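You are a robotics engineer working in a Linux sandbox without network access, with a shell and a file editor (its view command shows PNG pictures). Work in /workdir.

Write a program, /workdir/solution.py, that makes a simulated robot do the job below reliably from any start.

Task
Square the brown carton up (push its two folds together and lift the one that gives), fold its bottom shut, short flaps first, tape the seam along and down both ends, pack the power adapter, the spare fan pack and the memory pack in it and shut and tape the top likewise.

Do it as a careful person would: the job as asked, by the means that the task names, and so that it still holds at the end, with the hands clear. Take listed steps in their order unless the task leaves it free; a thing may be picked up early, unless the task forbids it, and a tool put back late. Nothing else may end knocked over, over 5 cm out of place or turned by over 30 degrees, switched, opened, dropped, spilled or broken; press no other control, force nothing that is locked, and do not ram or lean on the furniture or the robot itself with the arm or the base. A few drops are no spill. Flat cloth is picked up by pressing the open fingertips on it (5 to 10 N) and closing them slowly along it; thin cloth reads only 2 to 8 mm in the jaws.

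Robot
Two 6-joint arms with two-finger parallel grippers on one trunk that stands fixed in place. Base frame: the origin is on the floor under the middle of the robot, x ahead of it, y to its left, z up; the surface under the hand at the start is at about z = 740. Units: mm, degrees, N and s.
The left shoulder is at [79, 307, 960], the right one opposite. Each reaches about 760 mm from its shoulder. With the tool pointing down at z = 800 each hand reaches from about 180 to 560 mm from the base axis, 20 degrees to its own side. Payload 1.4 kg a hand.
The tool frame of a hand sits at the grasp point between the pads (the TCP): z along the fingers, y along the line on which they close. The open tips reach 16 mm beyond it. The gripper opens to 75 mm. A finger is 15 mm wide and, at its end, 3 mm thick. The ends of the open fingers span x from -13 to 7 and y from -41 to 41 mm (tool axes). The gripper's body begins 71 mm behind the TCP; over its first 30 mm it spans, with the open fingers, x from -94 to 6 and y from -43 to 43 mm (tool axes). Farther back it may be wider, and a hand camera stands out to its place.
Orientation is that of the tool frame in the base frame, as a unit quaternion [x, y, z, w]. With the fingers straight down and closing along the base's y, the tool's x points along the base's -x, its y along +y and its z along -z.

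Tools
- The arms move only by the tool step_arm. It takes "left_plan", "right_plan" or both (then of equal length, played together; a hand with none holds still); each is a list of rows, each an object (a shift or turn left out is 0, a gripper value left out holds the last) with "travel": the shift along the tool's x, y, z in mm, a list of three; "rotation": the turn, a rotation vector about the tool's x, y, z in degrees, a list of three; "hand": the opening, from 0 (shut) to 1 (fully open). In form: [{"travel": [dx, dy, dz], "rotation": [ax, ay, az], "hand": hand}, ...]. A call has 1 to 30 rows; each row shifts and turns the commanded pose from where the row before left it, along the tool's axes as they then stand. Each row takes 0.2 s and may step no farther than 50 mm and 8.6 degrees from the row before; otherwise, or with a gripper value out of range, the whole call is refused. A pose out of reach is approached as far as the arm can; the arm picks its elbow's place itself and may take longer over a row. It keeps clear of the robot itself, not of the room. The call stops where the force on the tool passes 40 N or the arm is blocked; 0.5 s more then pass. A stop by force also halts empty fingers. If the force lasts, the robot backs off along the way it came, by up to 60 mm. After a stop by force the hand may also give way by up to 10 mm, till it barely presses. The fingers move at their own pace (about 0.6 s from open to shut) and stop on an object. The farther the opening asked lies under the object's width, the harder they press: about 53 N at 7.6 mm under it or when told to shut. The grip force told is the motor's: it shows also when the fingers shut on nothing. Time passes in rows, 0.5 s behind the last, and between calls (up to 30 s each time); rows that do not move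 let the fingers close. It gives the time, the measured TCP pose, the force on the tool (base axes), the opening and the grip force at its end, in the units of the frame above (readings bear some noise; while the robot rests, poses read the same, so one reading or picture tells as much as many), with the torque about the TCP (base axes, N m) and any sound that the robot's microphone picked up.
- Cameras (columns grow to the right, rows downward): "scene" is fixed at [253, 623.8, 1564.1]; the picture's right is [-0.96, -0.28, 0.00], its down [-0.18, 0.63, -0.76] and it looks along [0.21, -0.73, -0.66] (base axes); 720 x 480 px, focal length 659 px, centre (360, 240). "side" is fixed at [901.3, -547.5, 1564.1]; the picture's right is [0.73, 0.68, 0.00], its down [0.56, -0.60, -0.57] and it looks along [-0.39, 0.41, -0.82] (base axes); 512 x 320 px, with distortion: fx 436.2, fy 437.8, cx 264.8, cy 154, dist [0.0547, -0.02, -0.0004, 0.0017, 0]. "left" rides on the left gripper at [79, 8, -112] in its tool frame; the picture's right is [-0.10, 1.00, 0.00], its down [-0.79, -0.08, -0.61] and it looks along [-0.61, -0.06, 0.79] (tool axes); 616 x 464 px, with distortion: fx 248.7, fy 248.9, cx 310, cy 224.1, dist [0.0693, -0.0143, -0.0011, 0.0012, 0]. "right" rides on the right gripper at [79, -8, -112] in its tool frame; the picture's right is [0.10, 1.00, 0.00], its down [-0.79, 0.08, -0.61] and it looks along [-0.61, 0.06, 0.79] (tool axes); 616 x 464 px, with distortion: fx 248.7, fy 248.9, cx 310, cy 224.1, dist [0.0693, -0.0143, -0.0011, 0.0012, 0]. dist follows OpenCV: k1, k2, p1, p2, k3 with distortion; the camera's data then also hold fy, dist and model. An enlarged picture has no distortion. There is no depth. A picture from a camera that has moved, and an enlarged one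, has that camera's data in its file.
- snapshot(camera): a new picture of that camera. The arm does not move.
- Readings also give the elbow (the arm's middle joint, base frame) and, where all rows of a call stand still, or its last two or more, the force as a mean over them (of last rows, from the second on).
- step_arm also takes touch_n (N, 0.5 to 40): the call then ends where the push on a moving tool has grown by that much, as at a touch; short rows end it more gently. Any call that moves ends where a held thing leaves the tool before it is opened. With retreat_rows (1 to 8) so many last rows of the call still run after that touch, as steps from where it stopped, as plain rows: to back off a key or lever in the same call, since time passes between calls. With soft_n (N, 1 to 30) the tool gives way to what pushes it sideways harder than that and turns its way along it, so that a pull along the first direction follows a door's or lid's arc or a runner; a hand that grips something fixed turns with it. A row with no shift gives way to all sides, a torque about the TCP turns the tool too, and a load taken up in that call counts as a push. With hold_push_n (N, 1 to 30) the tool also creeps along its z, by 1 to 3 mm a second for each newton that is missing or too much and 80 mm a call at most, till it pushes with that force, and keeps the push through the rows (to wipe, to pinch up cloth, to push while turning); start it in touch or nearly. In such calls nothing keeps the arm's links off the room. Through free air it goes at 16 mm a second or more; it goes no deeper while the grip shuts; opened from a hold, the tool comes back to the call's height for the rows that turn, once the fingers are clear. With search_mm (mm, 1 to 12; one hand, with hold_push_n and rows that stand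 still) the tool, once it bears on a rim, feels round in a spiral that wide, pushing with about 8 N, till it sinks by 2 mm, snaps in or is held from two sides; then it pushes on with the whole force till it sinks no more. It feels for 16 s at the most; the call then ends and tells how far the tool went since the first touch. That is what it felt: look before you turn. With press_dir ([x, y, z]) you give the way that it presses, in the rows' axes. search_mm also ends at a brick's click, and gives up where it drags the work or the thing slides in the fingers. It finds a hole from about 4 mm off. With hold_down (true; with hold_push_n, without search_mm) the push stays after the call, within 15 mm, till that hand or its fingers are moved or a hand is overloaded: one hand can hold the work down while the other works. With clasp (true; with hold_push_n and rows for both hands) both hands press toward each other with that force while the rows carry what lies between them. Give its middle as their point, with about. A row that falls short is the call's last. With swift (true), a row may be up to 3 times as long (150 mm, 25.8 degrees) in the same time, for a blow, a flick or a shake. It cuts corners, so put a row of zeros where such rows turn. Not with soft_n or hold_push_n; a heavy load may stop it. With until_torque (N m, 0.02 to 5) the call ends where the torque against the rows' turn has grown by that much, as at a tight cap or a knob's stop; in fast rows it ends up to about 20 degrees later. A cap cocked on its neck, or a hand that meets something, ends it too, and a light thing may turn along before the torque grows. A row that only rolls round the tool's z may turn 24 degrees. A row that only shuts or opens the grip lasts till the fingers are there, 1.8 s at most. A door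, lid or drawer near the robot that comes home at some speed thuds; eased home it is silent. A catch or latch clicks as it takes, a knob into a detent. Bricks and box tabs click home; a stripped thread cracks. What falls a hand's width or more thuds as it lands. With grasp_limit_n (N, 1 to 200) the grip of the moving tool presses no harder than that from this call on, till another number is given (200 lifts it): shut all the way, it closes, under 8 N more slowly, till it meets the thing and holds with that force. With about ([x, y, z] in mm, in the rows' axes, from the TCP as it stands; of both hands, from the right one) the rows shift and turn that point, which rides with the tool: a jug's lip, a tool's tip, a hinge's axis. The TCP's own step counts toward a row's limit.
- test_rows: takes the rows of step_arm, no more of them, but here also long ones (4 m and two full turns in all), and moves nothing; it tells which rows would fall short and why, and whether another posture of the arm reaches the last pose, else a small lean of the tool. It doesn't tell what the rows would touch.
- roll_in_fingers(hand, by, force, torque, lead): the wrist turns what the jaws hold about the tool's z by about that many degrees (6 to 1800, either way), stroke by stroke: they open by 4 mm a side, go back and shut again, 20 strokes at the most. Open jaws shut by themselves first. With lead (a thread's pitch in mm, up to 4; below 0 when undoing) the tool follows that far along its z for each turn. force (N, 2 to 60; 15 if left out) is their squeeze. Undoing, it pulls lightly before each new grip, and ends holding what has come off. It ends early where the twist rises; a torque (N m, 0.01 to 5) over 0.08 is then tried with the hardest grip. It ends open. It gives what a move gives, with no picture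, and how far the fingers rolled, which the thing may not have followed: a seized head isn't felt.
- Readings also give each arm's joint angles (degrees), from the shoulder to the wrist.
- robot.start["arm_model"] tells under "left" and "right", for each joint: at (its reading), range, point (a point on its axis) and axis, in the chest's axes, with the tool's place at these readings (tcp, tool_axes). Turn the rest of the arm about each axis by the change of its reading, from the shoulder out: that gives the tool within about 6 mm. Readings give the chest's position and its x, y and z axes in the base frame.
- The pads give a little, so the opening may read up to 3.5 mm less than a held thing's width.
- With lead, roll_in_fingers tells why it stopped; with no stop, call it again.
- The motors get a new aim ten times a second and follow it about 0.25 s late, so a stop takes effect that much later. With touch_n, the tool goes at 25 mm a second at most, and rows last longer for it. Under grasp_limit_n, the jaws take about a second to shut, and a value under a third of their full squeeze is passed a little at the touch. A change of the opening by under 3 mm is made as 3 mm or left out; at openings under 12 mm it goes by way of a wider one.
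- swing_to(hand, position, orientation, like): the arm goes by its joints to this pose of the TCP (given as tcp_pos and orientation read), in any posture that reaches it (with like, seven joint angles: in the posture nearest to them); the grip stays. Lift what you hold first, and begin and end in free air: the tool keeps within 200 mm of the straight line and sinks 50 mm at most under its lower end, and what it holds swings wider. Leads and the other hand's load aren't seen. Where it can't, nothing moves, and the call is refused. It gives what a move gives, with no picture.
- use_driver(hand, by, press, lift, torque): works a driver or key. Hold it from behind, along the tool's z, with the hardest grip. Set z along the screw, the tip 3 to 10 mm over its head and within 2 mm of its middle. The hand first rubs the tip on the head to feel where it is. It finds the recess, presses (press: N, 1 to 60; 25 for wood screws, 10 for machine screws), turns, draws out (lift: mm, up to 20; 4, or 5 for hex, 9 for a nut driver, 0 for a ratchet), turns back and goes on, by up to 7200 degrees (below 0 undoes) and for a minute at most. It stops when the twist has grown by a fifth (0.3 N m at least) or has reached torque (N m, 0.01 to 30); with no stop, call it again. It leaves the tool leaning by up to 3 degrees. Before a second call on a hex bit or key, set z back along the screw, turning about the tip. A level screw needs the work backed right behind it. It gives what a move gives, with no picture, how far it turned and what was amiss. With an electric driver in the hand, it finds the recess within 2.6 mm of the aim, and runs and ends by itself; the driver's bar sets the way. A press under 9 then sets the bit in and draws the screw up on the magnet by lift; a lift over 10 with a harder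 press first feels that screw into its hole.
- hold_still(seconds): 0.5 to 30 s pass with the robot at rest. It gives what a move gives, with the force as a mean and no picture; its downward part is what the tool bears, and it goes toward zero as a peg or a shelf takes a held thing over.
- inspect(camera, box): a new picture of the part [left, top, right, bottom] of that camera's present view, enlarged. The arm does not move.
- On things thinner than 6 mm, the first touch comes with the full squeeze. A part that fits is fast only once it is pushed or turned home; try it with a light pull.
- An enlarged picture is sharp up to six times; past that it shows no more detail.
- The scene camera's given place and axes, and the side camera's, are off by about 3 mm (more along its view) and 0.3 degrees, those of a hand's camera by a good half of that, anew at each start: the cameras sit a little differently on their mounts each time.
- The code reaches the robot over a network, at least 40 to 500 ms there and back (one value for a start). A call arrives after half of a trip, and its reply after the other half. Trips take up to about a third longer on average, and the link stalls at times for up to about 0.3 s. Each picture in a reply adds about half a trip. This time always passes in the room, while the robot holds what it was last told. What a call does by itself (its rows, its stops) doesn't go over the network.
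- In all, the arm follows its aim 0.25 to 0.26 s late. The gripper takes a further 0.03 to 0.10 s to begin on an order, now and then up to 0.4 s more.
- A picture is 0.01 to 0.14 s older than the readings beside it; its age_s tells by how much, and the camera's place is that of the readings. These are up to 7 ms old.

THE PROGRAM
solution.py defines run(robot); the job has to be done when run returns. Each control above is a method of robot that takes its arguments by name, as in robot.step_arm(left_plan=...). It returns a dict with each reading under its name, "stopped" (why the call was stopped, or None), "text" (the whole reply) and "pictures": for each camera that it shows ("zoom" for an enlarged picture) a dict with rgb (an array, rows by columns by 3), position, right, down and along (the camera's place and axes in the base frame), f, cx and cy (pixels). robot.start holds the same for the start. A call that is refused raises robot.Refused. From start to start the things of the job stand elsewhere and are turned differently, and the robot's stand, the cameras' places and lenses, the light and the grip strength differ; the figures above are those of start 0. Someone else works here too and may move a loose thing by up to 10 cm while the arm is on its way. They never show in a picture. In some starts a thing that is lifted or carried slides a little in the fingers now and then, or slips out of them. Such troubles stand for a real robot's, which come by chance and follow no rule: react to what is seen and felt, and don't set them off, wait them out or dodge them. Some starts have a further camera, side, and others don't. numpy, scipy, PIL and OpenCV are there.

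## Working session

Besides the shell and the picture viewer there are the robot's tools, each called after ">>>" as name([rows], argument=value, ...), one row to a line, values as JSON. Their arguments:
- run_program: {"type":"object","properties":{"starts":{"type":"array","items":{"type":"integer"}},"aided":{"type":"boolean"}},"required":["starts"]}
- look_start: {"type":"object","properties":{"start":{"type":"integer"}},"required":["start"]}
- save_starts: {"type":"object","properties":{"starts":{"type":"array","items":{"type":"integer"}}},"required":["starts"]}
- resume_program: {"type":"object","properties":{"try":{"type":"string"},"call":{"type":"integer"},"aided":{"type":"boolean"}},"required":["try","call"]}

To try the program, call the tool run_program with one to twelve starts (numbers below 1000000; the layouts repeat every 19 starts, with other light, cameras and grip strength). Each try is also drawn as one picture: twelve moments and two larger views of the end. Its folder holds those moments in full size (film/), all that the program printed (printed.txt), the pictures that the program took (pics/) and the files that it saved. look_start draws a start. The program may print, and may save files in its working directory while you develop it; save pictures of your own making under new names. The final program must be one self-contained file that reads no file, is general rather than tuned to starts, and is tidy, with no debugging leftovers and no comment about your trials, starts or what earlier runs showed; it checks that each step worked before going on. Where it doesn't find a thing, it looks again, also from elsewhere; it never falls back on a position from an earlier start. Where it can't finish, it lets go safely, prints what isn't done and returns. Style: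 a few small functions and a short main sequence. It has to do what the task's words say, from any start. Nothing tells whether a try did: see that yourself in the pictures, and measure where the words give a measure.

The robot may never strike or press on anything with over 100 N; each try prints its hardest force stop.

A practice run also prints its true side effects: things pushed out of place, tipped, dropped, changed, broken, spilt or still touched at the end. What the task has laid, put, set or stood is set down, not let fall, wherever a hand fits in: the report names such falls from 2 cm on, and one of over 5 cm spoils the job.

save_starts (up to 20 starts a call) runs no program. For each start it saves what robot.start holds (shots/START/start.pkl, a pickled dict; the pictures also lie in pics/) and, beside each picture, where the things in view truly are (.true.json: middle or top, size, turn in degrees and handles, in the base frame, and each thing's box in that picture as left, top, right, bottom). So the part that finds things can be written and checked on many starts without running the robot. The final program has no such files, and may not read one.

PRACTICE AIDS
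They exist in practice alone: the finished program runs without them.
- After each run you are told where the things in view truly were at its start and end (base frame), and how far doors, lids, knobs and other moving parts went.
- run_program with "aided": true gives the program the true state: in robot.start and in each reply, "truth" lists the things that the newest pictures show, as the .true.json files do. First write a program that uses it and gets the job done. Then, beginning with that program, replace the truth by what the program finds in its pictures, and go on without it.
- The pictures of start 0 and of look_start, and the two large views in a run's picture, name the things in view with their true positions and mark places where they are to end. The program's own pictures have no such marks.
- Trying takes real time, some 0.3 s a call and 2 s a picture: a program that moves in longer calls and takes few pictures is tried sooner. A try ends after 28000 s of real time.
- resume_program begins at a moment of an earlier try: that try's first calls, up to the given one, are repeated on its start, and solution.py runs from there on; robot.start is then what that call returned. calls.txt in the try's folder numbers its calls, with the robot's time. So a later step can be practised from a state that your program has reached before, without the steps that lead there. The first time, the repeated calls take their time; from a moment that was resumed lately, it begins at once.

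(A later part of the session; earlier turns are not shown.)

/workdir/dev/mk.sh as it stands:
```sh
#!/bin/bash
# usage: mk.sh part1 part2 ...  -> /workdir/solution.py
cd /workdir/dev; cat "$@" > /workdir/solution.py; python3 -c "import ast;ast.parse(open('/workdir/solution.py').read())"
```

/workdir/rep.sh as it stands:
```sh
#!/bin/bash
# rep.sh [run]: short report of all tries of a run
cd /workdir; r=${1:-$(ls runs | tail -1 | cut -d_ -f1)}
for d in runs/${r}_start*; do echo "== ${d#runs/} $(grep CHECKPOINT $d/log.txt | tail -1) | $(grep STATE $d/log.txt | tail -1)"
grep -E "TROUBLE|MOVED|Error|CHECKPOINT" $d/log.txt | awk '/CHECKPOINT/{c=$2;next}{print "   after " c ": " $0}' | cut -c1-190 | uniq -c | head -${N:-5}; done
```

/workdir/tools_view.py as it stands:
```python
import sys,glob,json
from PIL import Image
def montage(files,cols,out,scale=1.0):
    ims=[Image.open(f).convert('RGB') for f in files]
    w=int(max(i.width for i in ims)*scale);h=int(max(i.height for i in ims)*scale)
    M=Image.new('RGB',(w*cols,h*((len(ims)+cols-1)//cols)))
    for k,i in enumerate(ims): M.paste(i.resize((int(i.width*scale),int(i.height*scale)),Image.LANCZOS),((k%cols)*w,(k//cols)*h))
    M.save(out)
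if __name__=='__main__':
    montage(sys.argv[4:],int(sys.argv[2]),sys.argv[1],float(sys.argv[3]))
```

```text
truly, at the start (base frame, mm): brown carton middle [529.0, -128.0, 750.0], turned -95.0 degrees; power adapter middle [643.0, 33.0, 763.0], turned -86.0 degrees; brown carton inside top [490.0, -125.0, 826.0], turned -95.0 degrees; spare fan pack middle [667.0, 137.0, 761.0], turned 150.0 degrees; memory pack middle [549.0, 171.0, 758.0], turned -50.0 degrees; brown carton back bottom flap middle [432.0, -270.0, 759.0], turned to 0.0 degrees (shut 90.0, open 0.0); brown carton front bottom flap middle [445.0, -121.0, 750.0], turned to 0.0 degrees (shut 90.0, open 0.0); brown carton left bottom flap middle [453.0, -86.0, 756.0], turned to 0.0 degrees (shut 90.0, open 0.0); brown carton right bottom flap middle [432.0, -305.0, 752.0], turned to -0.0 degrees (shut 90.0, open 0.0); brown carton back wall middle [515.0, -278.0, 759.0], turned to 178.0 degrees (shut 90.0, open 0.0); brown carton left wall middle [532.0, -93.0, 756.0], turned to 2.0 degrees (shut 90.0, open 0.0); brown carton right wall middle [512.0, -313.0, 752.0], turned to 2.0 degrees (shut 90.0, open 0.0); grey work board middle [554.0, -230.0, 744.0], turned -89.0 degrees; brown carton back top flap middle [599.0, -285.0, 759.0], turned to 0.0 degrees (shut 90.0, open 0.0); brown carton front top flap middle [612.0, -136.0, 750.0], turned to 0.0 degrees (shut 90.0, open 0.0); brown carton left top flap middle [612.0, -101.0, 756.0], turned to 0.0 degrees (shut 90.0, open 0.0)
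truly, at the end (base frame, mm): brown carton middle [545.0, -31.0, 795.0], turned -48.0 degrees; power adapter middle [490.0, -145.0, 770.0], turned -136.0 degrees; brown carton inside top [488.0, -82.0, 756.0], turned -48.0 degrees; spare fan pack middle [558.0, -105.0, 768.0], turned 42.0 degrees; memory pack middle [543.0, -104.0, 791.0], turned -139.0 degrees; brown carton back wall middle [435.0, -138.0, 795.0], turned to 92.1 degrees (shut 90.0, open 0.0); brown carton back top flap middle [463.0, -112.0, 841.0], turned to 90.3 degrees (shut 90.0, open 0.0); red tape gun middle [555.0, -544.0, 777.0], turned 7.0 degrees; brown carton right top flap middle [538.0, -140.0, 837.0], turned to 90.0 degrees (shut 90.0, open 0.0); grey work board middle [555.0, -231.0, 744.0], turned -89.0 degrees; brown carton right wall middle [565.0, -168.0, 795.0], turned to 87.9 degrees (shut 90.0, open 0.0); brown carton back bottom flap middle [463.0, -112.0, 750.0], turned to 90.0 degrees (shut 90.0, open 0.0); brown carton left top flap middle [442.0, -29.0, 836.0], turned to 92.3 degrees (shut 90.0, open 0.0); brown carton right bottom flap middle [538.0, -140.0, 753.0], turned to 89.7 degrees (shut 90.0, open 0.0); brown carton front top flap middle [517.0, -57.0, 841.0], turned to 90.3 degrees (shut 90.0, open 0.0)
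truly, parts that move: brown carton back bottom flap turns from 90 (shut) to 0 (open) degrees: 0 at the start, -11 to 90.3 on the way, 90 at the end; brown carton front bottom flap turns from 90 (shut) to 0 (open) degrees: 0 at the start, -4 to 90.4 on the way, 90 at the end; brown carton left bottom flap turns from 90 (shut) to 0 (open) degrees: 0 at the start, 0 to 172 on the way, 90.7 at the end; brown carton right bottom flap turns from 90 (shut) to 0 (open) degrees: -0 at the start, -0 to 103.7 on the way, 89.7 at the end; brown carton back wall turns from 90 (shut) to 0 (open) degrees: 178 at the start, 45 to 178 on the way, 92.1 at the end; brown carton left wall turns from 90 (shut) to 0 (open) degrees: 2 at the start, 2 to 135 on the way, 87.9 at the end; brown carton right wall turns from 90 (shut) to 0 (open) degrees: 2 at the start, 2 to 135 on the way, 87.9 at the end; brown carton back top flap turns from 90 (shut) to 0 (open) degrees: 0 at the start, 0 to 90.5 on the way, 90.3 at the end

start 131: the program ran to its end; ended at 1139 s after 496 calls; force stops 0; side effects: none; picture: runs/102_start131/film.png
truly, at the start (base frame, mm): brown carton middle [380.0, -155.0, 750.0], turned -90.0 degrees; power adapter middle [521.0, 80.0, 763.0], turned 72.0 degrees; brown carton inside top [340.0, -155.0, 826.0], turned -90.0 degrees; spare fan pack middle [333.0, 8.0, 761.0], turned -106.0 degrees; memory pack middle [347.0, 149.0, 758.0], turned 93.0 degrees; brown carton front bottom flap middle [296.0, -155.0, 750.0], turned to 0.0 degrees (shut 90.0, open 0.0); brown carton left bottom flap middle [300.0, -120.0, 756.0], turned to 0.0 degrees (shut 90.0, open 0.0); brown carton back bottom flap middle [296.0, -305.0, 759.0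], turned to 0.0 degrees (shut 90.0, open 0.0); brown carton left wall middle [380.0, -120.0, 756.0], turned to 2.0 degrees (shut 90.0, open 0.0); brown carton back wall middle [380.0, -305.0, 759.0], turned to 178.0 degrees (shut 90.0, open 0.0); grey work board middle [410.0, -230.0, 744.0], turned -90.0 degrees; brown carton right bottom flap middle [300.0, -340.0, 752.0], turned to -0.0 degrees (shut 90.0, open 0.0); brown carton right wall middle [380.0, -340.0, 752.0], turned to 2.0 degrees (shut 90.0, open 0.0); brown carton front top flap middle [464.0, -155.0, 750.0], turned to 0.0 degrees (shut 90.0, open 0.0); brown carton left top flap middle [460.0, -120.0, 756.0], turned to 0.0 degrees (shut 90.0, open 0.0); brown carton back top flap middle [464.0, -305.0, 759.0], turned to 0.0 degrees (shut 90.0, open 0.0)
truly, at the end (base frame, mm): brown carton middle [480.0, -66.0, 795.0], turned -47.0 degrees; power adapter middle [426.0, -186.0, 770.0], turned 44.0 degrees; brown carton inside top [424.0, -118.0, 756.0], turned -47.0 degrees; spare fan pack middle [488.0, -142.0, 768.0], turned -137.0 degrees; memory pack middle [477.0, -148.0, 791.0], turned 42.0 degrees; red tape gun middle [405.0, -539.0, 777.0], turned 5.0 degrees; brown carton back wall middle [369.0, -172.0, 795.0], turned to 90.5 degrees (shut 90.0, open 0.0); brown carton back top flap middle [397.0, -146.0, 841.0], turned to 90.2 degrees (shut 90.0, open 0.0); grey work board middle [411.0, -231.0, 744.0], turned -90.0 degrees; brown carton right top flap middle [474.0, -173.0, 837.0], turned to 89.9 degrees (shut 90.0, open 0.0); brown carton right wall middle [501.0, -201.0, 795.0], turned to 89.5 degrees (shut 90.0, open 0.0); brown carton back bottom flap middle [397.0, -146.0, 750.0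], turned to 90.0 degrees (shut 90.0, open 0.0); brown carton front top flap middle [452.0, -92.0, 841.0], turned to 90.3 degrees (shut 90.0, open 0.0); brown carton left top flap middle [374.0, -65.0, 835.0], turned to 93.5 degrees (shut 90.0, open 0.0); brown carton left wall middle [348.0, -37.0, 795.0], turned to 89.5 degrees (shut 90.0, open 0.0); brown carton left bottom flap middle [374.0, -65.0, 757.0], turned to 94.4 degrees (shut 90.0, open 0.0)
truly, parts that move: brown carton front bottom flap turns from 90 (shut) to 0 (open) degrees: 0 at the start, -3.3 to 90.7 on the way, 90 at the end; brown carton left bottom flap turns from 90 (shut) to 0 (open) degrees: 0 at the start, 0 to 170.7 on the way, 94.4 at the end; brown carton back bottom flap turns from 90 (shut) to 0 (open) degrees: 0 at the start, -14.1 to 90.3 on the way, 90 at the end; brown carton left wall turns from 90 (shut) to 0 (open) degrees: 2 at the start, 2 to 135 on the way, 89.5 at the end; brown carton back wall turns from 90 (shut) to 0 (open) degrees: 178 at the start, 45 to 178 on the way, 90.5 at the end; brown carton right bottom flap turns from 90 (shut) to 0 (open) degrees: -0 at the start, -0 to 99.5 on the way, 89.7 at the end; brown carton right wall turns from 90 (shut) to 0 (open) degrees: 2 at the start, 2 to 135 on the way, 89.5 at the end; brown carton front top flap turns from 90 (shut) to 0 (open) degrees: 0 at the start, -12.2 to 90.3 on the way, 90.3 at the end

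start 132: the program ran to its end; ended at 1224 s after 501 calls; force stops 0; side effects: none; picture: runs/102_start132/film.png
truly, at the start (base frame, mm): brown carton middle [430.0, -105.0, 750.0], turned -90.0 degrees; power adapter middle [605.0, 129.0, 763.0], turned -88.0 degrees; brown carton inside top [390.0, -105.0, 826.0], turned -90.0 degrees; spare fan pack middle [354.0, 84.0, 761.0], turned -59.0 degrees; memory pack middle [545.0, 238.0, 758.0], turned -17.0 degrees; brown carton front bottom flap middle [346.0, -105.0, 750.0], turned to 0.0 degrees (shut 90.0, open 0.0); brown carton left bottom flap middle [350.0, -70.0, 756.0], turned to 0.0 degrees (shut 90.0, open 0.0); brown carton back bottom flap middle [346.0, -255.0, 759.0], turned to 0.0 degrees (shut 90.0, open 0.0); brown carton right bottom flap middle [350.0, -290.0, 752.0], turned to -0.0 degrees (shut 90.0, open 0.0); brown carton left wall middle [430.0, -70.0, 756.0], turned to 2.0 degrees (shut 90.0, open 0.0); brown carton back wall middle [430.0, -255.0, 759.0], turned to 178.0 degrees (shut 90.0, open 0.0); grey work board middle [460.0, -180.0, 744.0], turned -90.0 degrees; brown carton right wall middle [430.0, -290.0, 752.0], turned to 2.0 degrees (shut 90.0, open 0.0); brown carton left top flap middle [510.0, -70.0, 756.0], turned to 0.0 degrees (shut 90.0, open 0.0); brown carton front top flap middle [514.0, -105.0, 750.0], turned to 0.0 degrees (shut 90.0, open 0.0); brown carton back top flap middle [514.0, -255.0, 759.0], turned to 0.0 degrees (shut 90.0, open 0.0)
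truly, at the end (base frame, mm): brown carton middle [482.0, -73.0, 795.0], turned -48.0 degrees; power adapter middle [414.0, -178.0, 770.0], turned -140.0 degrees; brown carton inside top [426.0, -125.0, 756.0], turned -48.0 degrees; spare fan pack middle [492.0, -148.0, 768.0], turned -138.0 degrees; memory pack middle [481.0, -153.0, 791.0], turned -138.0 degrees; red tape gun middle [455.0, -492.0, 777.0], turned 6.0 degrees; brown carton back wall middle [369.0, -177.0, 795.0], turned to 90.3 degrees (shut 90.0, open 0.0); brown carton back top flap middle [397.0, -152.0, 841.0], turned to 90.2 degrees (shut 90.0, open 0.0); brown carton right top flap middle [475.0, -180.0, 837.0], turned to 90.0 degrees (shut 90.0, open 0.0); brown carton right wall middle [501.0, -208.0, 795.0], turned to 89.7 degrees (shut 90.0, open 0.0); brown carton back bottom flap middle [397.0, -152.0, 750.0], turned to 90.0 degrees (shut 90.0, open 0.0); grey work board middle [461.0, -181.0, 744.0], turned -90.0 degrees; brown carton front top flap middle [454.0, -99.0, 841.0], turned to 90.3 degrees (shut 90.0, open 0.0); brown carton left top flap middle [376.0, -71.0, 836.0], turned to 92.2 degrees (shut 90.0, open 0.0); brown carton left wall middle [350.0, -43.0, 795.0], turned to 89.7 degrees (shut 90.0, open 0.0); brown carton left bottom flap middle [376.0, -71.0, 753.0], turned to 89.7 degrees (shut 90.0, open 0.0)
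truly, parts that move: brown carton front bottom flap turns from 90 (shut) to 0 (open) degrees: 0 at the start, -5.2 to 90.5 on the way, 90 at the end; brown carton left bottom flap turns from 90 (shut) to 0 (open) degrees: 0 at the start, 0 to 171.2 on the way, 89.7 at the end; brown carton back bottom flap turns from 90 (shut) to 0 (open) degrees: 0 at the start, -12.3 to 90.3 on the way, 90 at the end; brown carton right bottom flap turns from 90 (shut) to 0 (open) degrees: -0 at the start, -0 to 98.5 on the way, 89.7 at the end; brown carton left wall turns from 90 (shut) to 0 (open) degrees: 2 at the start, 2 to 135 on the way, 89.7 at the end; brown carton back wall turns from 90 (shut) to 0 (open) degrees: 178 at the start, 45 to 178 on the way, 90.3 at the end; brown carton right wall turns from 90 (shut) to 0 (open) degrees: 2 at the start, 2 to 135 on the way, 89.7 at the end; brown carton left top flap turns from 90 (shut) to 0 (open) degrees: 0 at the start, 0 to 172 on the way, 92.2 at the end
```

```bash
cd /workdir && ./rep.sh
```

```text
== 102_start121 CHECKPOINT end 759 t 1858.0 | STATE err -1,2,0,0 T -2,93,90,90,90 E -2,90,90,85,86
      1    after shut: TROUBLE the tape gun slipped out of the right hand < lose_hold go put_back tape doing
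      4    after turned: TROUBLE the power adapter does not lie still < approach take stow pack_in doing steps
      1    after pack1: TROUBLE the fan pack slipped out of the left hand < lose_hold stow pack_in
      1    after shut2: TROUBLE the tape gun slipped out of the right hand < lose_hold go approach hold_long_flaps tape
== 102_start122 CHECKPOINT end 671 t 1443.9 | STATE err -1,-2,0,0 T -1,?,90,90,? E -1,90,90,91,91
      1    after surveyed: MOVED memory pack 350,10,758 -> 330,27,758 in go call 64 65
      1    after surveyed: MOVED power adapter 270,-8,774 -> 267,-36,763 in go call 78 80
      1    after taped: TROUBLE the carton is not found < find look_over turn_over doing steps
      1    after taped: TROUBLE the carton is not found < find look_over look_at_flaps doing steps
      1    after taped: TROUBLE the carton is not found < find look_over turn_over doing steps
== 102_start124 CHECKPOINT end 527 t 1125.8 | STATE err 0,0,0,0 T 0,?,90,90,? E 0,90,90,90,90
== 102_start125 CHECKPOINT end 500 t 1164.5 | STATE err -2,-3,0,0 T 0,92,90,90,90 E -1,90,90,90,88
      1    after pack2: MOVED memory pack 534,178,758 -> 476,169,758 in go call 330 332
== 102_start126 CHECKPOINT end 476 t 1135.1 | STATE err 0,-5,0,0 T -2,?,90,90,90 E -2,90,90,90,89
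== 102_start127 CHECKPOINT end 519 t 1155.9 | STATE err -3,2,0,0 T -1,95,90,90,90 E -1,90,90,90,90
      1    after surveyed: MOVED memory pack 461,189,758 -> 492,186,758 in go call 51 53
      1    after surveyed: MOVED memory pack 492,186,758 -> 533,183,758 in go call 53 56
== 102_start128 CHECKPOINT end 551 t 1159.9 | STATE err 0,-2,0,0 T -1,?,90,90,90 E -1,90,90,90,90
      1    after turned: MOVED power adapter 576,55,763 -> 521,80,763 in go call 310 312
      1    after turned: TROUBLE the power adapter lies where it cannot be gripped < best_hold approach take stow pack_in
== 102_start129 CHECKPOINT end 493 t 1207.9 | STATE err -1,-1,0,0 T -2,92,90,90,90 E -2,90,90,90,85
== 102_start130 CHECKPOINT end 505 t 1213.2 | STATE err 2,-1,0,0 T -2,?,90,90,90 E -2,90,90,90,89
      1    after surveyed: MOVED power adapter 643,33,763 -> 610,74,763 in go call 51 53
== 102_start131 CHECKPOINT end 496 t 1139.0 | STATE err 1,-2,0,0 T 0,94,90,90,90 E -1,90,90,90,90
== 102_start132 CHECKPOINT end 501 t 1224.0 | STATE err -1,1,0,0 T 0,92,?,90,90 E -1,90,90,91,87
```

```bash
cd /workdir && ls && cat mk.sh && wc -l src/* && ls runs | tail -15
```

```text
dev
ed.py
last.sh
log.sh
mk.sh
pics
pics.sh
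rep.sh
rr.sh
runs
shots
solution.py
src
start0
tools_view.py
v
#!/bin/bash
# mk.sh [extra.py]: final program, or with the debug part and an extra file
cd /workdir/src; cat [a-x]_*.py > /workdir/solution.py
if [ -n "$1" ]; then cat z_dbg.py /workdir/dev/$1 >> /workdir/solution.py; fi
python3 -c "import ast;ast.parse(open('/workdir/solution.py').read())"
   216 src/a_geo.py
   219 src/b_rig.py
   390 src/c_vision.py
   134 src/d_cell.py
   157 src/e_look.py
   136 src/f_square.py
    84 src/f_turn.py
   143 src/g_flaps.py
   203 src/h_pack.py
   201 src/i_tape.py
    57 src/j_main.py
   151 src/z_dbg.py
  2091 total
101_start118
101_start119
101_start120
101_start123
102_start121
102_start122
102_start124
102_start125
102_start126
102_start127
102_start128
102_start129
102_start130
102_start131
102_start132
```

```bash
cd /workdir && cat src/e_look.py src/j_main.py
```

```text
# ---------------------------------------------------------------- looking for things

TURNS = np.array([rot(Z, way) @ rot(Y, lean) @ rot(Z, roll - way) @ DOWN for lean in range(0, 76, 15)
                  for way in np.linspace(0, 360, 1 + lean // 3, endpoint=False) for roll in range(0, 360, 20)])
SIGHT = unit((-0.22, 0, 1))
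SURE = 4.0
PUSHED = (8, 8, 0.5, 0.3, 0.3, 4)


def outlooks(arm, target, distance):
    """The free joint angles at which the hand's camera faces the target, from this far or, if there are but few, from nearer and farther."""
    q = np.zeros((0, 6))
    for share in (1, 0.8, 1.25, 0.65, 1.5):
        more = arm.joints(pose(target, TURNS) @ pose(-share * distance * SIGHT - (79, 0, -112)))
        more = more[joint_margin(more) > 8]
        q = np.vstack([q, more[arm.clearance(more) > 20]]) if len(more) else q
        if len(q) > 25:
            break
    return q


def viewpoint(arm, thing, target, distance, tried=(), along=None):
    """Joint angles from which the hand's camera has a free view of the target: near by, but unlike those tried."""
    q = outlooks(arm, target, distance)
    if len(q) == 0:
        raise Trouble(f'the {arm.name} hand cannot get a view of the {thing.name}')
    eyes = apply(arm.tool(q), (79, 0, -112))
    rays = np.linspace(eyes, target, 10)[:-1]
    others, radii = arm.other.balls(arm.other.q)
    gaps = [(cdist(rays.reshape(-1, 3), others) - radii - 40).min(1).reshape(rays.shape[:-1])]
    gaps += [box_gap(rays, box) - 15 for box in arm.cell.obstacles(but=[thing])[1:]]
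    cost = np.linalg.norm((q - arm.order) * LEVERS, axis=1) + 30 * np.maximum(-np.min(gaps, (0, 1)), 0)
    cost += 100 * np.maximum(35 - arm.clearance(q), 0) + 40 * arm.cell.dice.random(len(q))
    cost += 2500 * (1 - (target - eyes) @ unit(-Z if along is None else along) / np.linalg.norm(target - eyes, axis=1))
    for earlier in tried:
        cost += 15 * np.maximum(80 - np.linalg.norm((q - earlier) * (1, 1, 1, 1, 1.5, 0.6), axis=1), 0)
    return q[cost.argmin()]


def find(arm, thing, distance=260, along=None, sure=SURE, spot=(0, 0, 0)):
    """Look with a hand's camera, from one place after another, till the thing's place is known well. Returns the last view."""
    cell, tried = arm.cell, []
    cell.belief.loosen(thing, PUSHED)
    spots = itertools.cycle(SIDE[arm.name] * np.array([(70, 320, 0), (-40, 300, 0), (0, 0, 0), (0, -250, 0)]))
    for attempt in range(8):
        near, away = thing.place, distance + 20 * attempt
        if near is None or (attempt > 3 and thing is not cell.carton):
            near, away = lying_at(thing, *apply(cell.board.place, next(spots))[:2]), 420
        tried.append(viewpoint(arm, thing, apply(near, spot), away, tried, along))
        arm.go(arm.tool(tried[-1]))
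        view = cell.view(arm)
        doubt = cell.see(view, thing, near, 380 if thing.fallen else 280)
        spot_packs(cell, view, near)
        if doubt < sure:
            return view
        if doubt == math.inf and thing.fallen:
            thing.fall(thing.place)
        if attempt % 2:
            cell.see(cell.view(cell.scene), thing, near, 450)
    raise Trouble(f'the {thing.name} is not found')


def spot_packs(cell, view, near):
    """Search a view for the packs whose places are not known."""
    for pack in cell.packs:
        if pack.place is None:
            cell.see(view, pack, lying_at(pack, *near[:2, 3]), 480)


def glance(thing, *eyes):
    """Measure a thing anew with cameras that stay where they are. Tells whether one of them saw it."""
    cell = thing.cell
    cell.belief.loosen(thing, PUSHED)
    return min(cell.see(cell.view(eye), thing) for eye in eyes) < 2.5 * SURE


def approach(thing, width, goals):
    """Bring hands to the places that goals() gives by a thing, and follow the thing if it has been moved meanwhile."""
    cell, settled = thing.cell, False
    for _ in range(5):
        before, arms = (thing.place, thing.values), goals()
        for arm, T in arms.items():
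            arm.go(T, None if arm.held else width)
        if settled:
            return
        seen = glance(thing, cell.scene, *arms)
        if not seen:
            find(next(iter(arms)), thing, 220 + 0.8 * thing.radius)
        settled = thing.offset(*before) < 15
        if seen and settled:
            return
    raise Trouble(f'the {thing.name} does not lie still')


def check_hold(arm):
    """Measure how the held thing sits in the jaws. Tells whether it is still about where it was gripped."""
    cell, thing = arm.cell, arm.held
    cell.belief.reset(thing, np.full(6 + len(thing.values), 5.0))
    seen = cell.see(cell.view(arm), thing, reach=0) < 3 * SURE
    if seen:
        arm.hold = inv(thing.place) @ arm.place
    return seen


def rest(arm):
    """Go out of the way."""
    arm.go(pose((290, 400 * SIDE[arm.name], 990), rot(Z, 20 * SIDE[arm.name]) @ DOWN))
    arm.anchor()


def find_flat_carton(cell):
    """Search the table before the robot with the scene camera, then with the hands' cameras."""
    near, tried = pose((450, -150, TOP + 6), LYING), []
    view = cell.view(cell.scene)
    for arm in (cell.right, cell.left) * 3:
        if cell.see(view, cell.carton, near, 350) < 10:
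            return
        tried.append(viewpoint(arm, cell.carton, near[:3, 3], 420, tried))
        arm.go(arm.tool(tried[-1]))
        view = cell.view(arm)
        if cell.see(view, cell.carton, near, 350) > 10:
            rest(arm)
            view = cell.view(cell.scene)
    raise Trouble('the carton is not found')


def calibrate(arm, looks=4):
    """Look at the flat carton from many sides, which shows the errors of the arm's readings."""
    cell, tried, seen = arm.cell, [], 0
    while seen < looks:
        if len(tried) > 2 * looks:
            raise Trouble(f'the {arm.name} camera does not see the carton')
        tried.append(viewpoint(arm, cell.carton, cell.carton.place[:3, 3], 340, tried, (0.3, -0.3 * SIDE[arm.name], -1)))
        arm.go(arm.tool(tried[-1]))
        view = cell.view(arm)
        seen += cell.see(view, cell.carton) < SURE
        cell.see(view, cell.board)
        spot_packs(cell, view, cell.board.place)


def survey(cell):
    find_flat_carton(cell)
    cell.board.place = flat_pose(*cell.carton.place[:2, 3], TOP, 0)
    cell.belief.reset(cell.board, (40, 40, 0.5, 0.1, 0.1, 4))
    for arm in (cell.left, cell.right):
        rest(arm)
    view = cell.view(cell.scene)
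    cell.see(view, cell.board)
    cell.see(view, cell.gun, lying_at(cell.gun, *cell.board.place[:2, 3]), 480)
    spot_packs(cell, view, cell.board.place)
    for arm, things in ((cell.right, [cell.gun]), (cell.left, cell.packs)):
        calibrate(arm)
        for thing in things:
            find(arm, thing, 300, sure=1.5 * SURE)
        rest(arm)


# ---------------------------------------------------------------- the job

def draw_back(arm):
    """Set down what a hand holds, and lift the hand clear."""
    above = arm.eased(raised(backed(arm.place, 25), 60), margin=4)
    if arm.pressing:
        arm.lift_off(above)
    elif arm.held is arm.cell.carton:
        set_down(arm, station(arm.cell))
    elif arm.held:
        arm.move(above, step=12)
        put_back(arm)
    else:
        if arm.cell.last[arm.name + '_grip_force'] > 5 and arm.width > 1.5:
            arm.stay(4, arm.width + 30)
        arm.move(above, step=12)


def withdraw(cell):
    """Bring both hands to rest, empty."""
    for action, arm in itertools.product((draw_back, rest), (cell.left, cell.right)):
        for _ in range(3):
            with contextlib.suppress(Trouble):
                action(arm)
                break


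def attempt(cell, step, *arguments, tries=7):
    """Do a step; after trouble draw back, look at the carton and take the step up again. Tells whether it was done."""
    for count in range(tries):
        try:
            if count and step is not survey:
                look_at_flaps(cell)
            step(cell, *arguments)
            return True
        except Trouble as trouble:
            print(f'Trouble: {trouble}.')
            withdraw(cell)
    return False


STEPS = [('find the things', survey), ('make room', make_room), ('square the carton up', set_up),
         ('fold its bottom shut', shut_flaps), ('tape its bottom', tape), ('turn it over', turn_over),
         *[(f'pack the {name}', pack_in, name) for name in BERTHS],
         ('fold its top shut', shut_flaps), ('tape its top', tape)]


def run(robot):
    cell, left_to_do = Cell(robot), list(STEPS)
    while left_to_do and attempt(cell, *left_to_do[0][1:]):
        left_to_do.pop(0)
    if cell.gun_home is not None and not attempt(cell, return_gun):
        left_to_do.append(('put the tape gun back',))
    withdraw(cell)
    print('Not done: ' + ', '.join(step[0] for step in left_to_do) + '.' if left_to_do else 'The carton is packed and taped.')
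```

```bash
cd /workdir && cat log.sh rep.sh pics.sh; cut -c1-220 runs/102_start121/log.txt | sed -n '/CHECKPOINT turned/,/CHECKPOINT pack1/p' | head -120
```

```text
#!/bin/bash
# log.sh [start]: log of the newest try (of that start)
cd /workdir; cat $(ls -d runs/*start${1:-*} | tail -1)/log.txt
#!/bin/bash
# rep.sh [run]: short report of all tries of a run
cd /workdir; r=${1:-$(ls runs | tail -1 | cut -d_ -f1)}
for d in runs/${r}_start*; do echo "== ${d#runs/} $(grep CHECKPOINT $d/log.txt | tail -1) | $(grep STATE $d/log.txt | tail -1)"
grep -E "TROUBLE|MOVED|Error|CHECKPOINT" $d/log.txt | awk '/CHECKPOINT/{c=$2;next}{print "   after " c ": " $0}' | cut -c1-190 | uniq -c | head -${N:-5}; done
#!/bin/bash
# pics.sh start cols scale n1 n2 ...: montage of pictures of the newest try of that start
cd /workdir; d=$(ls -d runs/*start$1 | tail -1); c=$2; s=$3; shift 3; f=""
for n in "$@"; do f="$f $d/s$(printf %03d $n).jpg"; done
python3 tools_view.py v/a.png $c $s $f
CHECKPOINT turned 290 t 735.9
see89 left power adapter 0.97/94 d1.0 err 0,2,0 0.8
see90 scene power adapter NO
see91 left power adapter 0.79/131 d4.1 err -22,38,-1 -0.4
see92 scene power adapter NO
see93 left power adapter NO
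see94 left power adapter 0.82/78 d1.2 err 1,0,-1 0.3
see95 scene power adapter NO
see96 left power adapter 0.85/152 d2.5 err -22,39,-2 -0.0
see97 scene power adapter NO
see98 left power adapter NO
see99 left power adapter 0.95/86 d1.3 err 1,1,-1 0.2
see100 scene power adapter NO
see101 left power adapter 0.87/155 d3.6 err -21,39,-2 0.1
TROUBLE the power adapter does not lie still < approach take stow pack_in doing steps
PRINT Trouble: the power adapter does not lie still.
[312] l 144,-252,92 F-1,-1,0 w71 | 420,-114,795 y133 t0 -2,0,0,1,-1
[313] r -122,288,260 F1,0,-1 | 420,-114,795 y133 t0 -2,0,0,1,-1
see102 left carton 0.88/123 d2.1 err 1,-1,1,0 T -2,0,0,1,-1 E -2,-1,-3,-1,-2
see103 left power adapter 0.98/80 d1.2 err 0,3,-2 0.4
see104 scene power adapter NO
see105 left power adapter 0.84/142 d3.4 err -23,38,-2 -0.1
see106 scene power adapter NO
see107 left power adapter NO
see108 left power adapter 0.81/78 d1.5 err 0,3,-2 0.2
see109 scene power adapter NO
see110 left power adapter 0.81/144 d4.5 err -21,38,-2 0.1
see111 scene power adapter NO
see112 left power adapter NO
see113 left power adapter 0.96/81 d1.2 err 0,3,-2 0.4
see114 scene power adapter NO
see115 left power adapter 0.86/148 d10.1 err -23,39,-2 -0.0
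see116 left power adapter 0.98/96 d1.0 err 0,2,-1 0.2
TROUBLE the power adapter does not lie still < approach take stow pack_in doing steps
PRINT Trouble: the power adapter does not lie still.
[345] l 177,-204,167 F2,1,-1 w71 | 420,-114,795 y133 t0 -2,0,0,1,-1
[346] r -121,290,262 F0,0,0 | 420,-114,795 y133 t0 -2,0,0,1,-1
see117 left carton 0.80/119 d3.2 err -3,0,0,0 T -2,0,0,1,-1 E -2,-1,0,1,-1
see118 left power adapter 0.98/95 d1.0 err 0,2,-1 0.6
see119 scene power adapter NO
see120 left power adapter 0.78/119 d5.0 err -19,32,-2 -0.1
see121 scene power adapter NO
see122 left power adapter NO
see123 left power adapter 0.96/92 d1.2 err 1,0,-1 0.2
see124 scene power adapter NO
see125 left power adapter 0.85/143 d4.4 err -20,36,-2 0.2
see126 scene power adapter NO
see127 left power adapter NO
see128 left power adapter 0.96/91 d1.9 err 0,1,-2 0.5
see129 scene power adapter NO
see130 left power adapter 0.83/141 d4.8 err -22,39,-2 0.1
TROUBLE the power adapter does not lie still < approach take stow pack_in doing steps
PRINT Trouble: the power adapter does not lie still.
[376] l 144,-248,91 F-1,1,-2 w71 | 420,-114,795 y133 t0 -2,0,0,1,-1
[377] r -122,289,263 F1,1,-1 | 420,-114,795 y133 t0 -2,0,0,1,-1
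see131 left carton 0.94/116 d2.1 err -2,1,1,0 T -2,0,0,1,-1 E -2,-1,0,1,-3
see132 left power adapter 0.99/80 d1.2 err 0,2,-2 0.4
see133 scene power adapter NO
see134 left power adapter 0.77/111 d8.7 err -14,24,-2 -0.1
see135 scene power adapter NO
see136 left power adapter NO
see137 left power adapter 0.96/93 d1.2 err 0,2,-2 0.4
see138 scene power adapter NO
see139 left power adapter 0.82/128 d4.2 err -16,30,-2 0.1
see140 scene power adapter NO
see141 left power adapter NO
see142 left power adapter 0.96/92 d1.2 err 1,1,-2 0.1
see143 scene power adapter NO
see144 left power adapter 0.78/128 d5.4 err -17,32,-2 0.1
TROUBLE the power adapter does not lie still < approach take stow pack_in doing steps
PRINT Trouble: the power adapter does not lie still.
[407] l 145,-250,90 F0,0,0 w71 | 420,-114,795 y133 t0 -2,0,0,1,-1
[408] r -122,289,263 F0,1,-2 | 420,-114,795 y133 t0 -2,0,0,1,-1
see145 left carton 0.88/114 d2.3 err -1,1,1,0 T -2,0,0,1,-1 E -2,-1,0,0,-3
see146 left power adapter 0.97/83 d1.1 err 0,3,-2 0.4
see147 scene power adapter NO
see148 left power adapter 0.84/153 d21.0 err -27,46,-2 0.0
see149 left power adapter 0.97/102 d0.9 err -1,2,-2 0.2
[425] l 125,-251,-1 F0,0,2 w71 | 420,-114,795 y133 t0 -2,0,0,1,-1
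[426] l 125,-252,-40 F0,0,0 w71 | 420,-114,795 y133 t0 -2,0,0,1,-1
[427] l 125,-250,-41 F1,1,0 w46 | 420,-114,795 y133 t0 -2,0,0,1,-1
[428] l 129,-247,-35 F-1,-1,-3 w46 | 420,-114,795 y133 t0 -2,0,0,1,-1
[429] l 129,-246,3 F-2,-1,-3 w46 | 420,-114,795 y133 t0 -2,0,0,1,-1
see150 scene carton 0.72/59 d3.7 err 0,2,1,0 T -2,0,0,1,-1 E -2,0,1,0,-3
see151 left carton 0.81/76 d13.1 err -2,0,0,0 T -2,0,0,1,-1 E -2,0,0,1,-2
[434] l -65,42,3 F0,-1,-1 w46 | 420,-114,795 y133 t0 -2,?,0,1,-1
[435] l -69,42,-26 F2,-1,-1 w46 | 420,-114,795 y133 t0 -2,?,0,1,-1
[436] l -69,39,-27 F0,1,0 w46 | 420,-114,795 y133 t0 -2,?,0,1,-1
[437] l -69,40,-26 F0,-1,0 w58 | 419,-115,795 y133 t0 -2,?,0,1,-1
[438] l 32,24,151 F-4,0,0 w58 | 419,-115,795 y133 t0 -2,0,0,0,-1
see152 left carton 0.79/133 d3.4 err -1,1,0,0 T -2,0,0,0,-1 E -2,0,0,0,-1
RESULT lies_inside True
STATE err -1,1,0,0 T -2,0,0,0,-1 E -2,0,0,0,-1
CHECKPOINT pack1 440 t 1060.5
```

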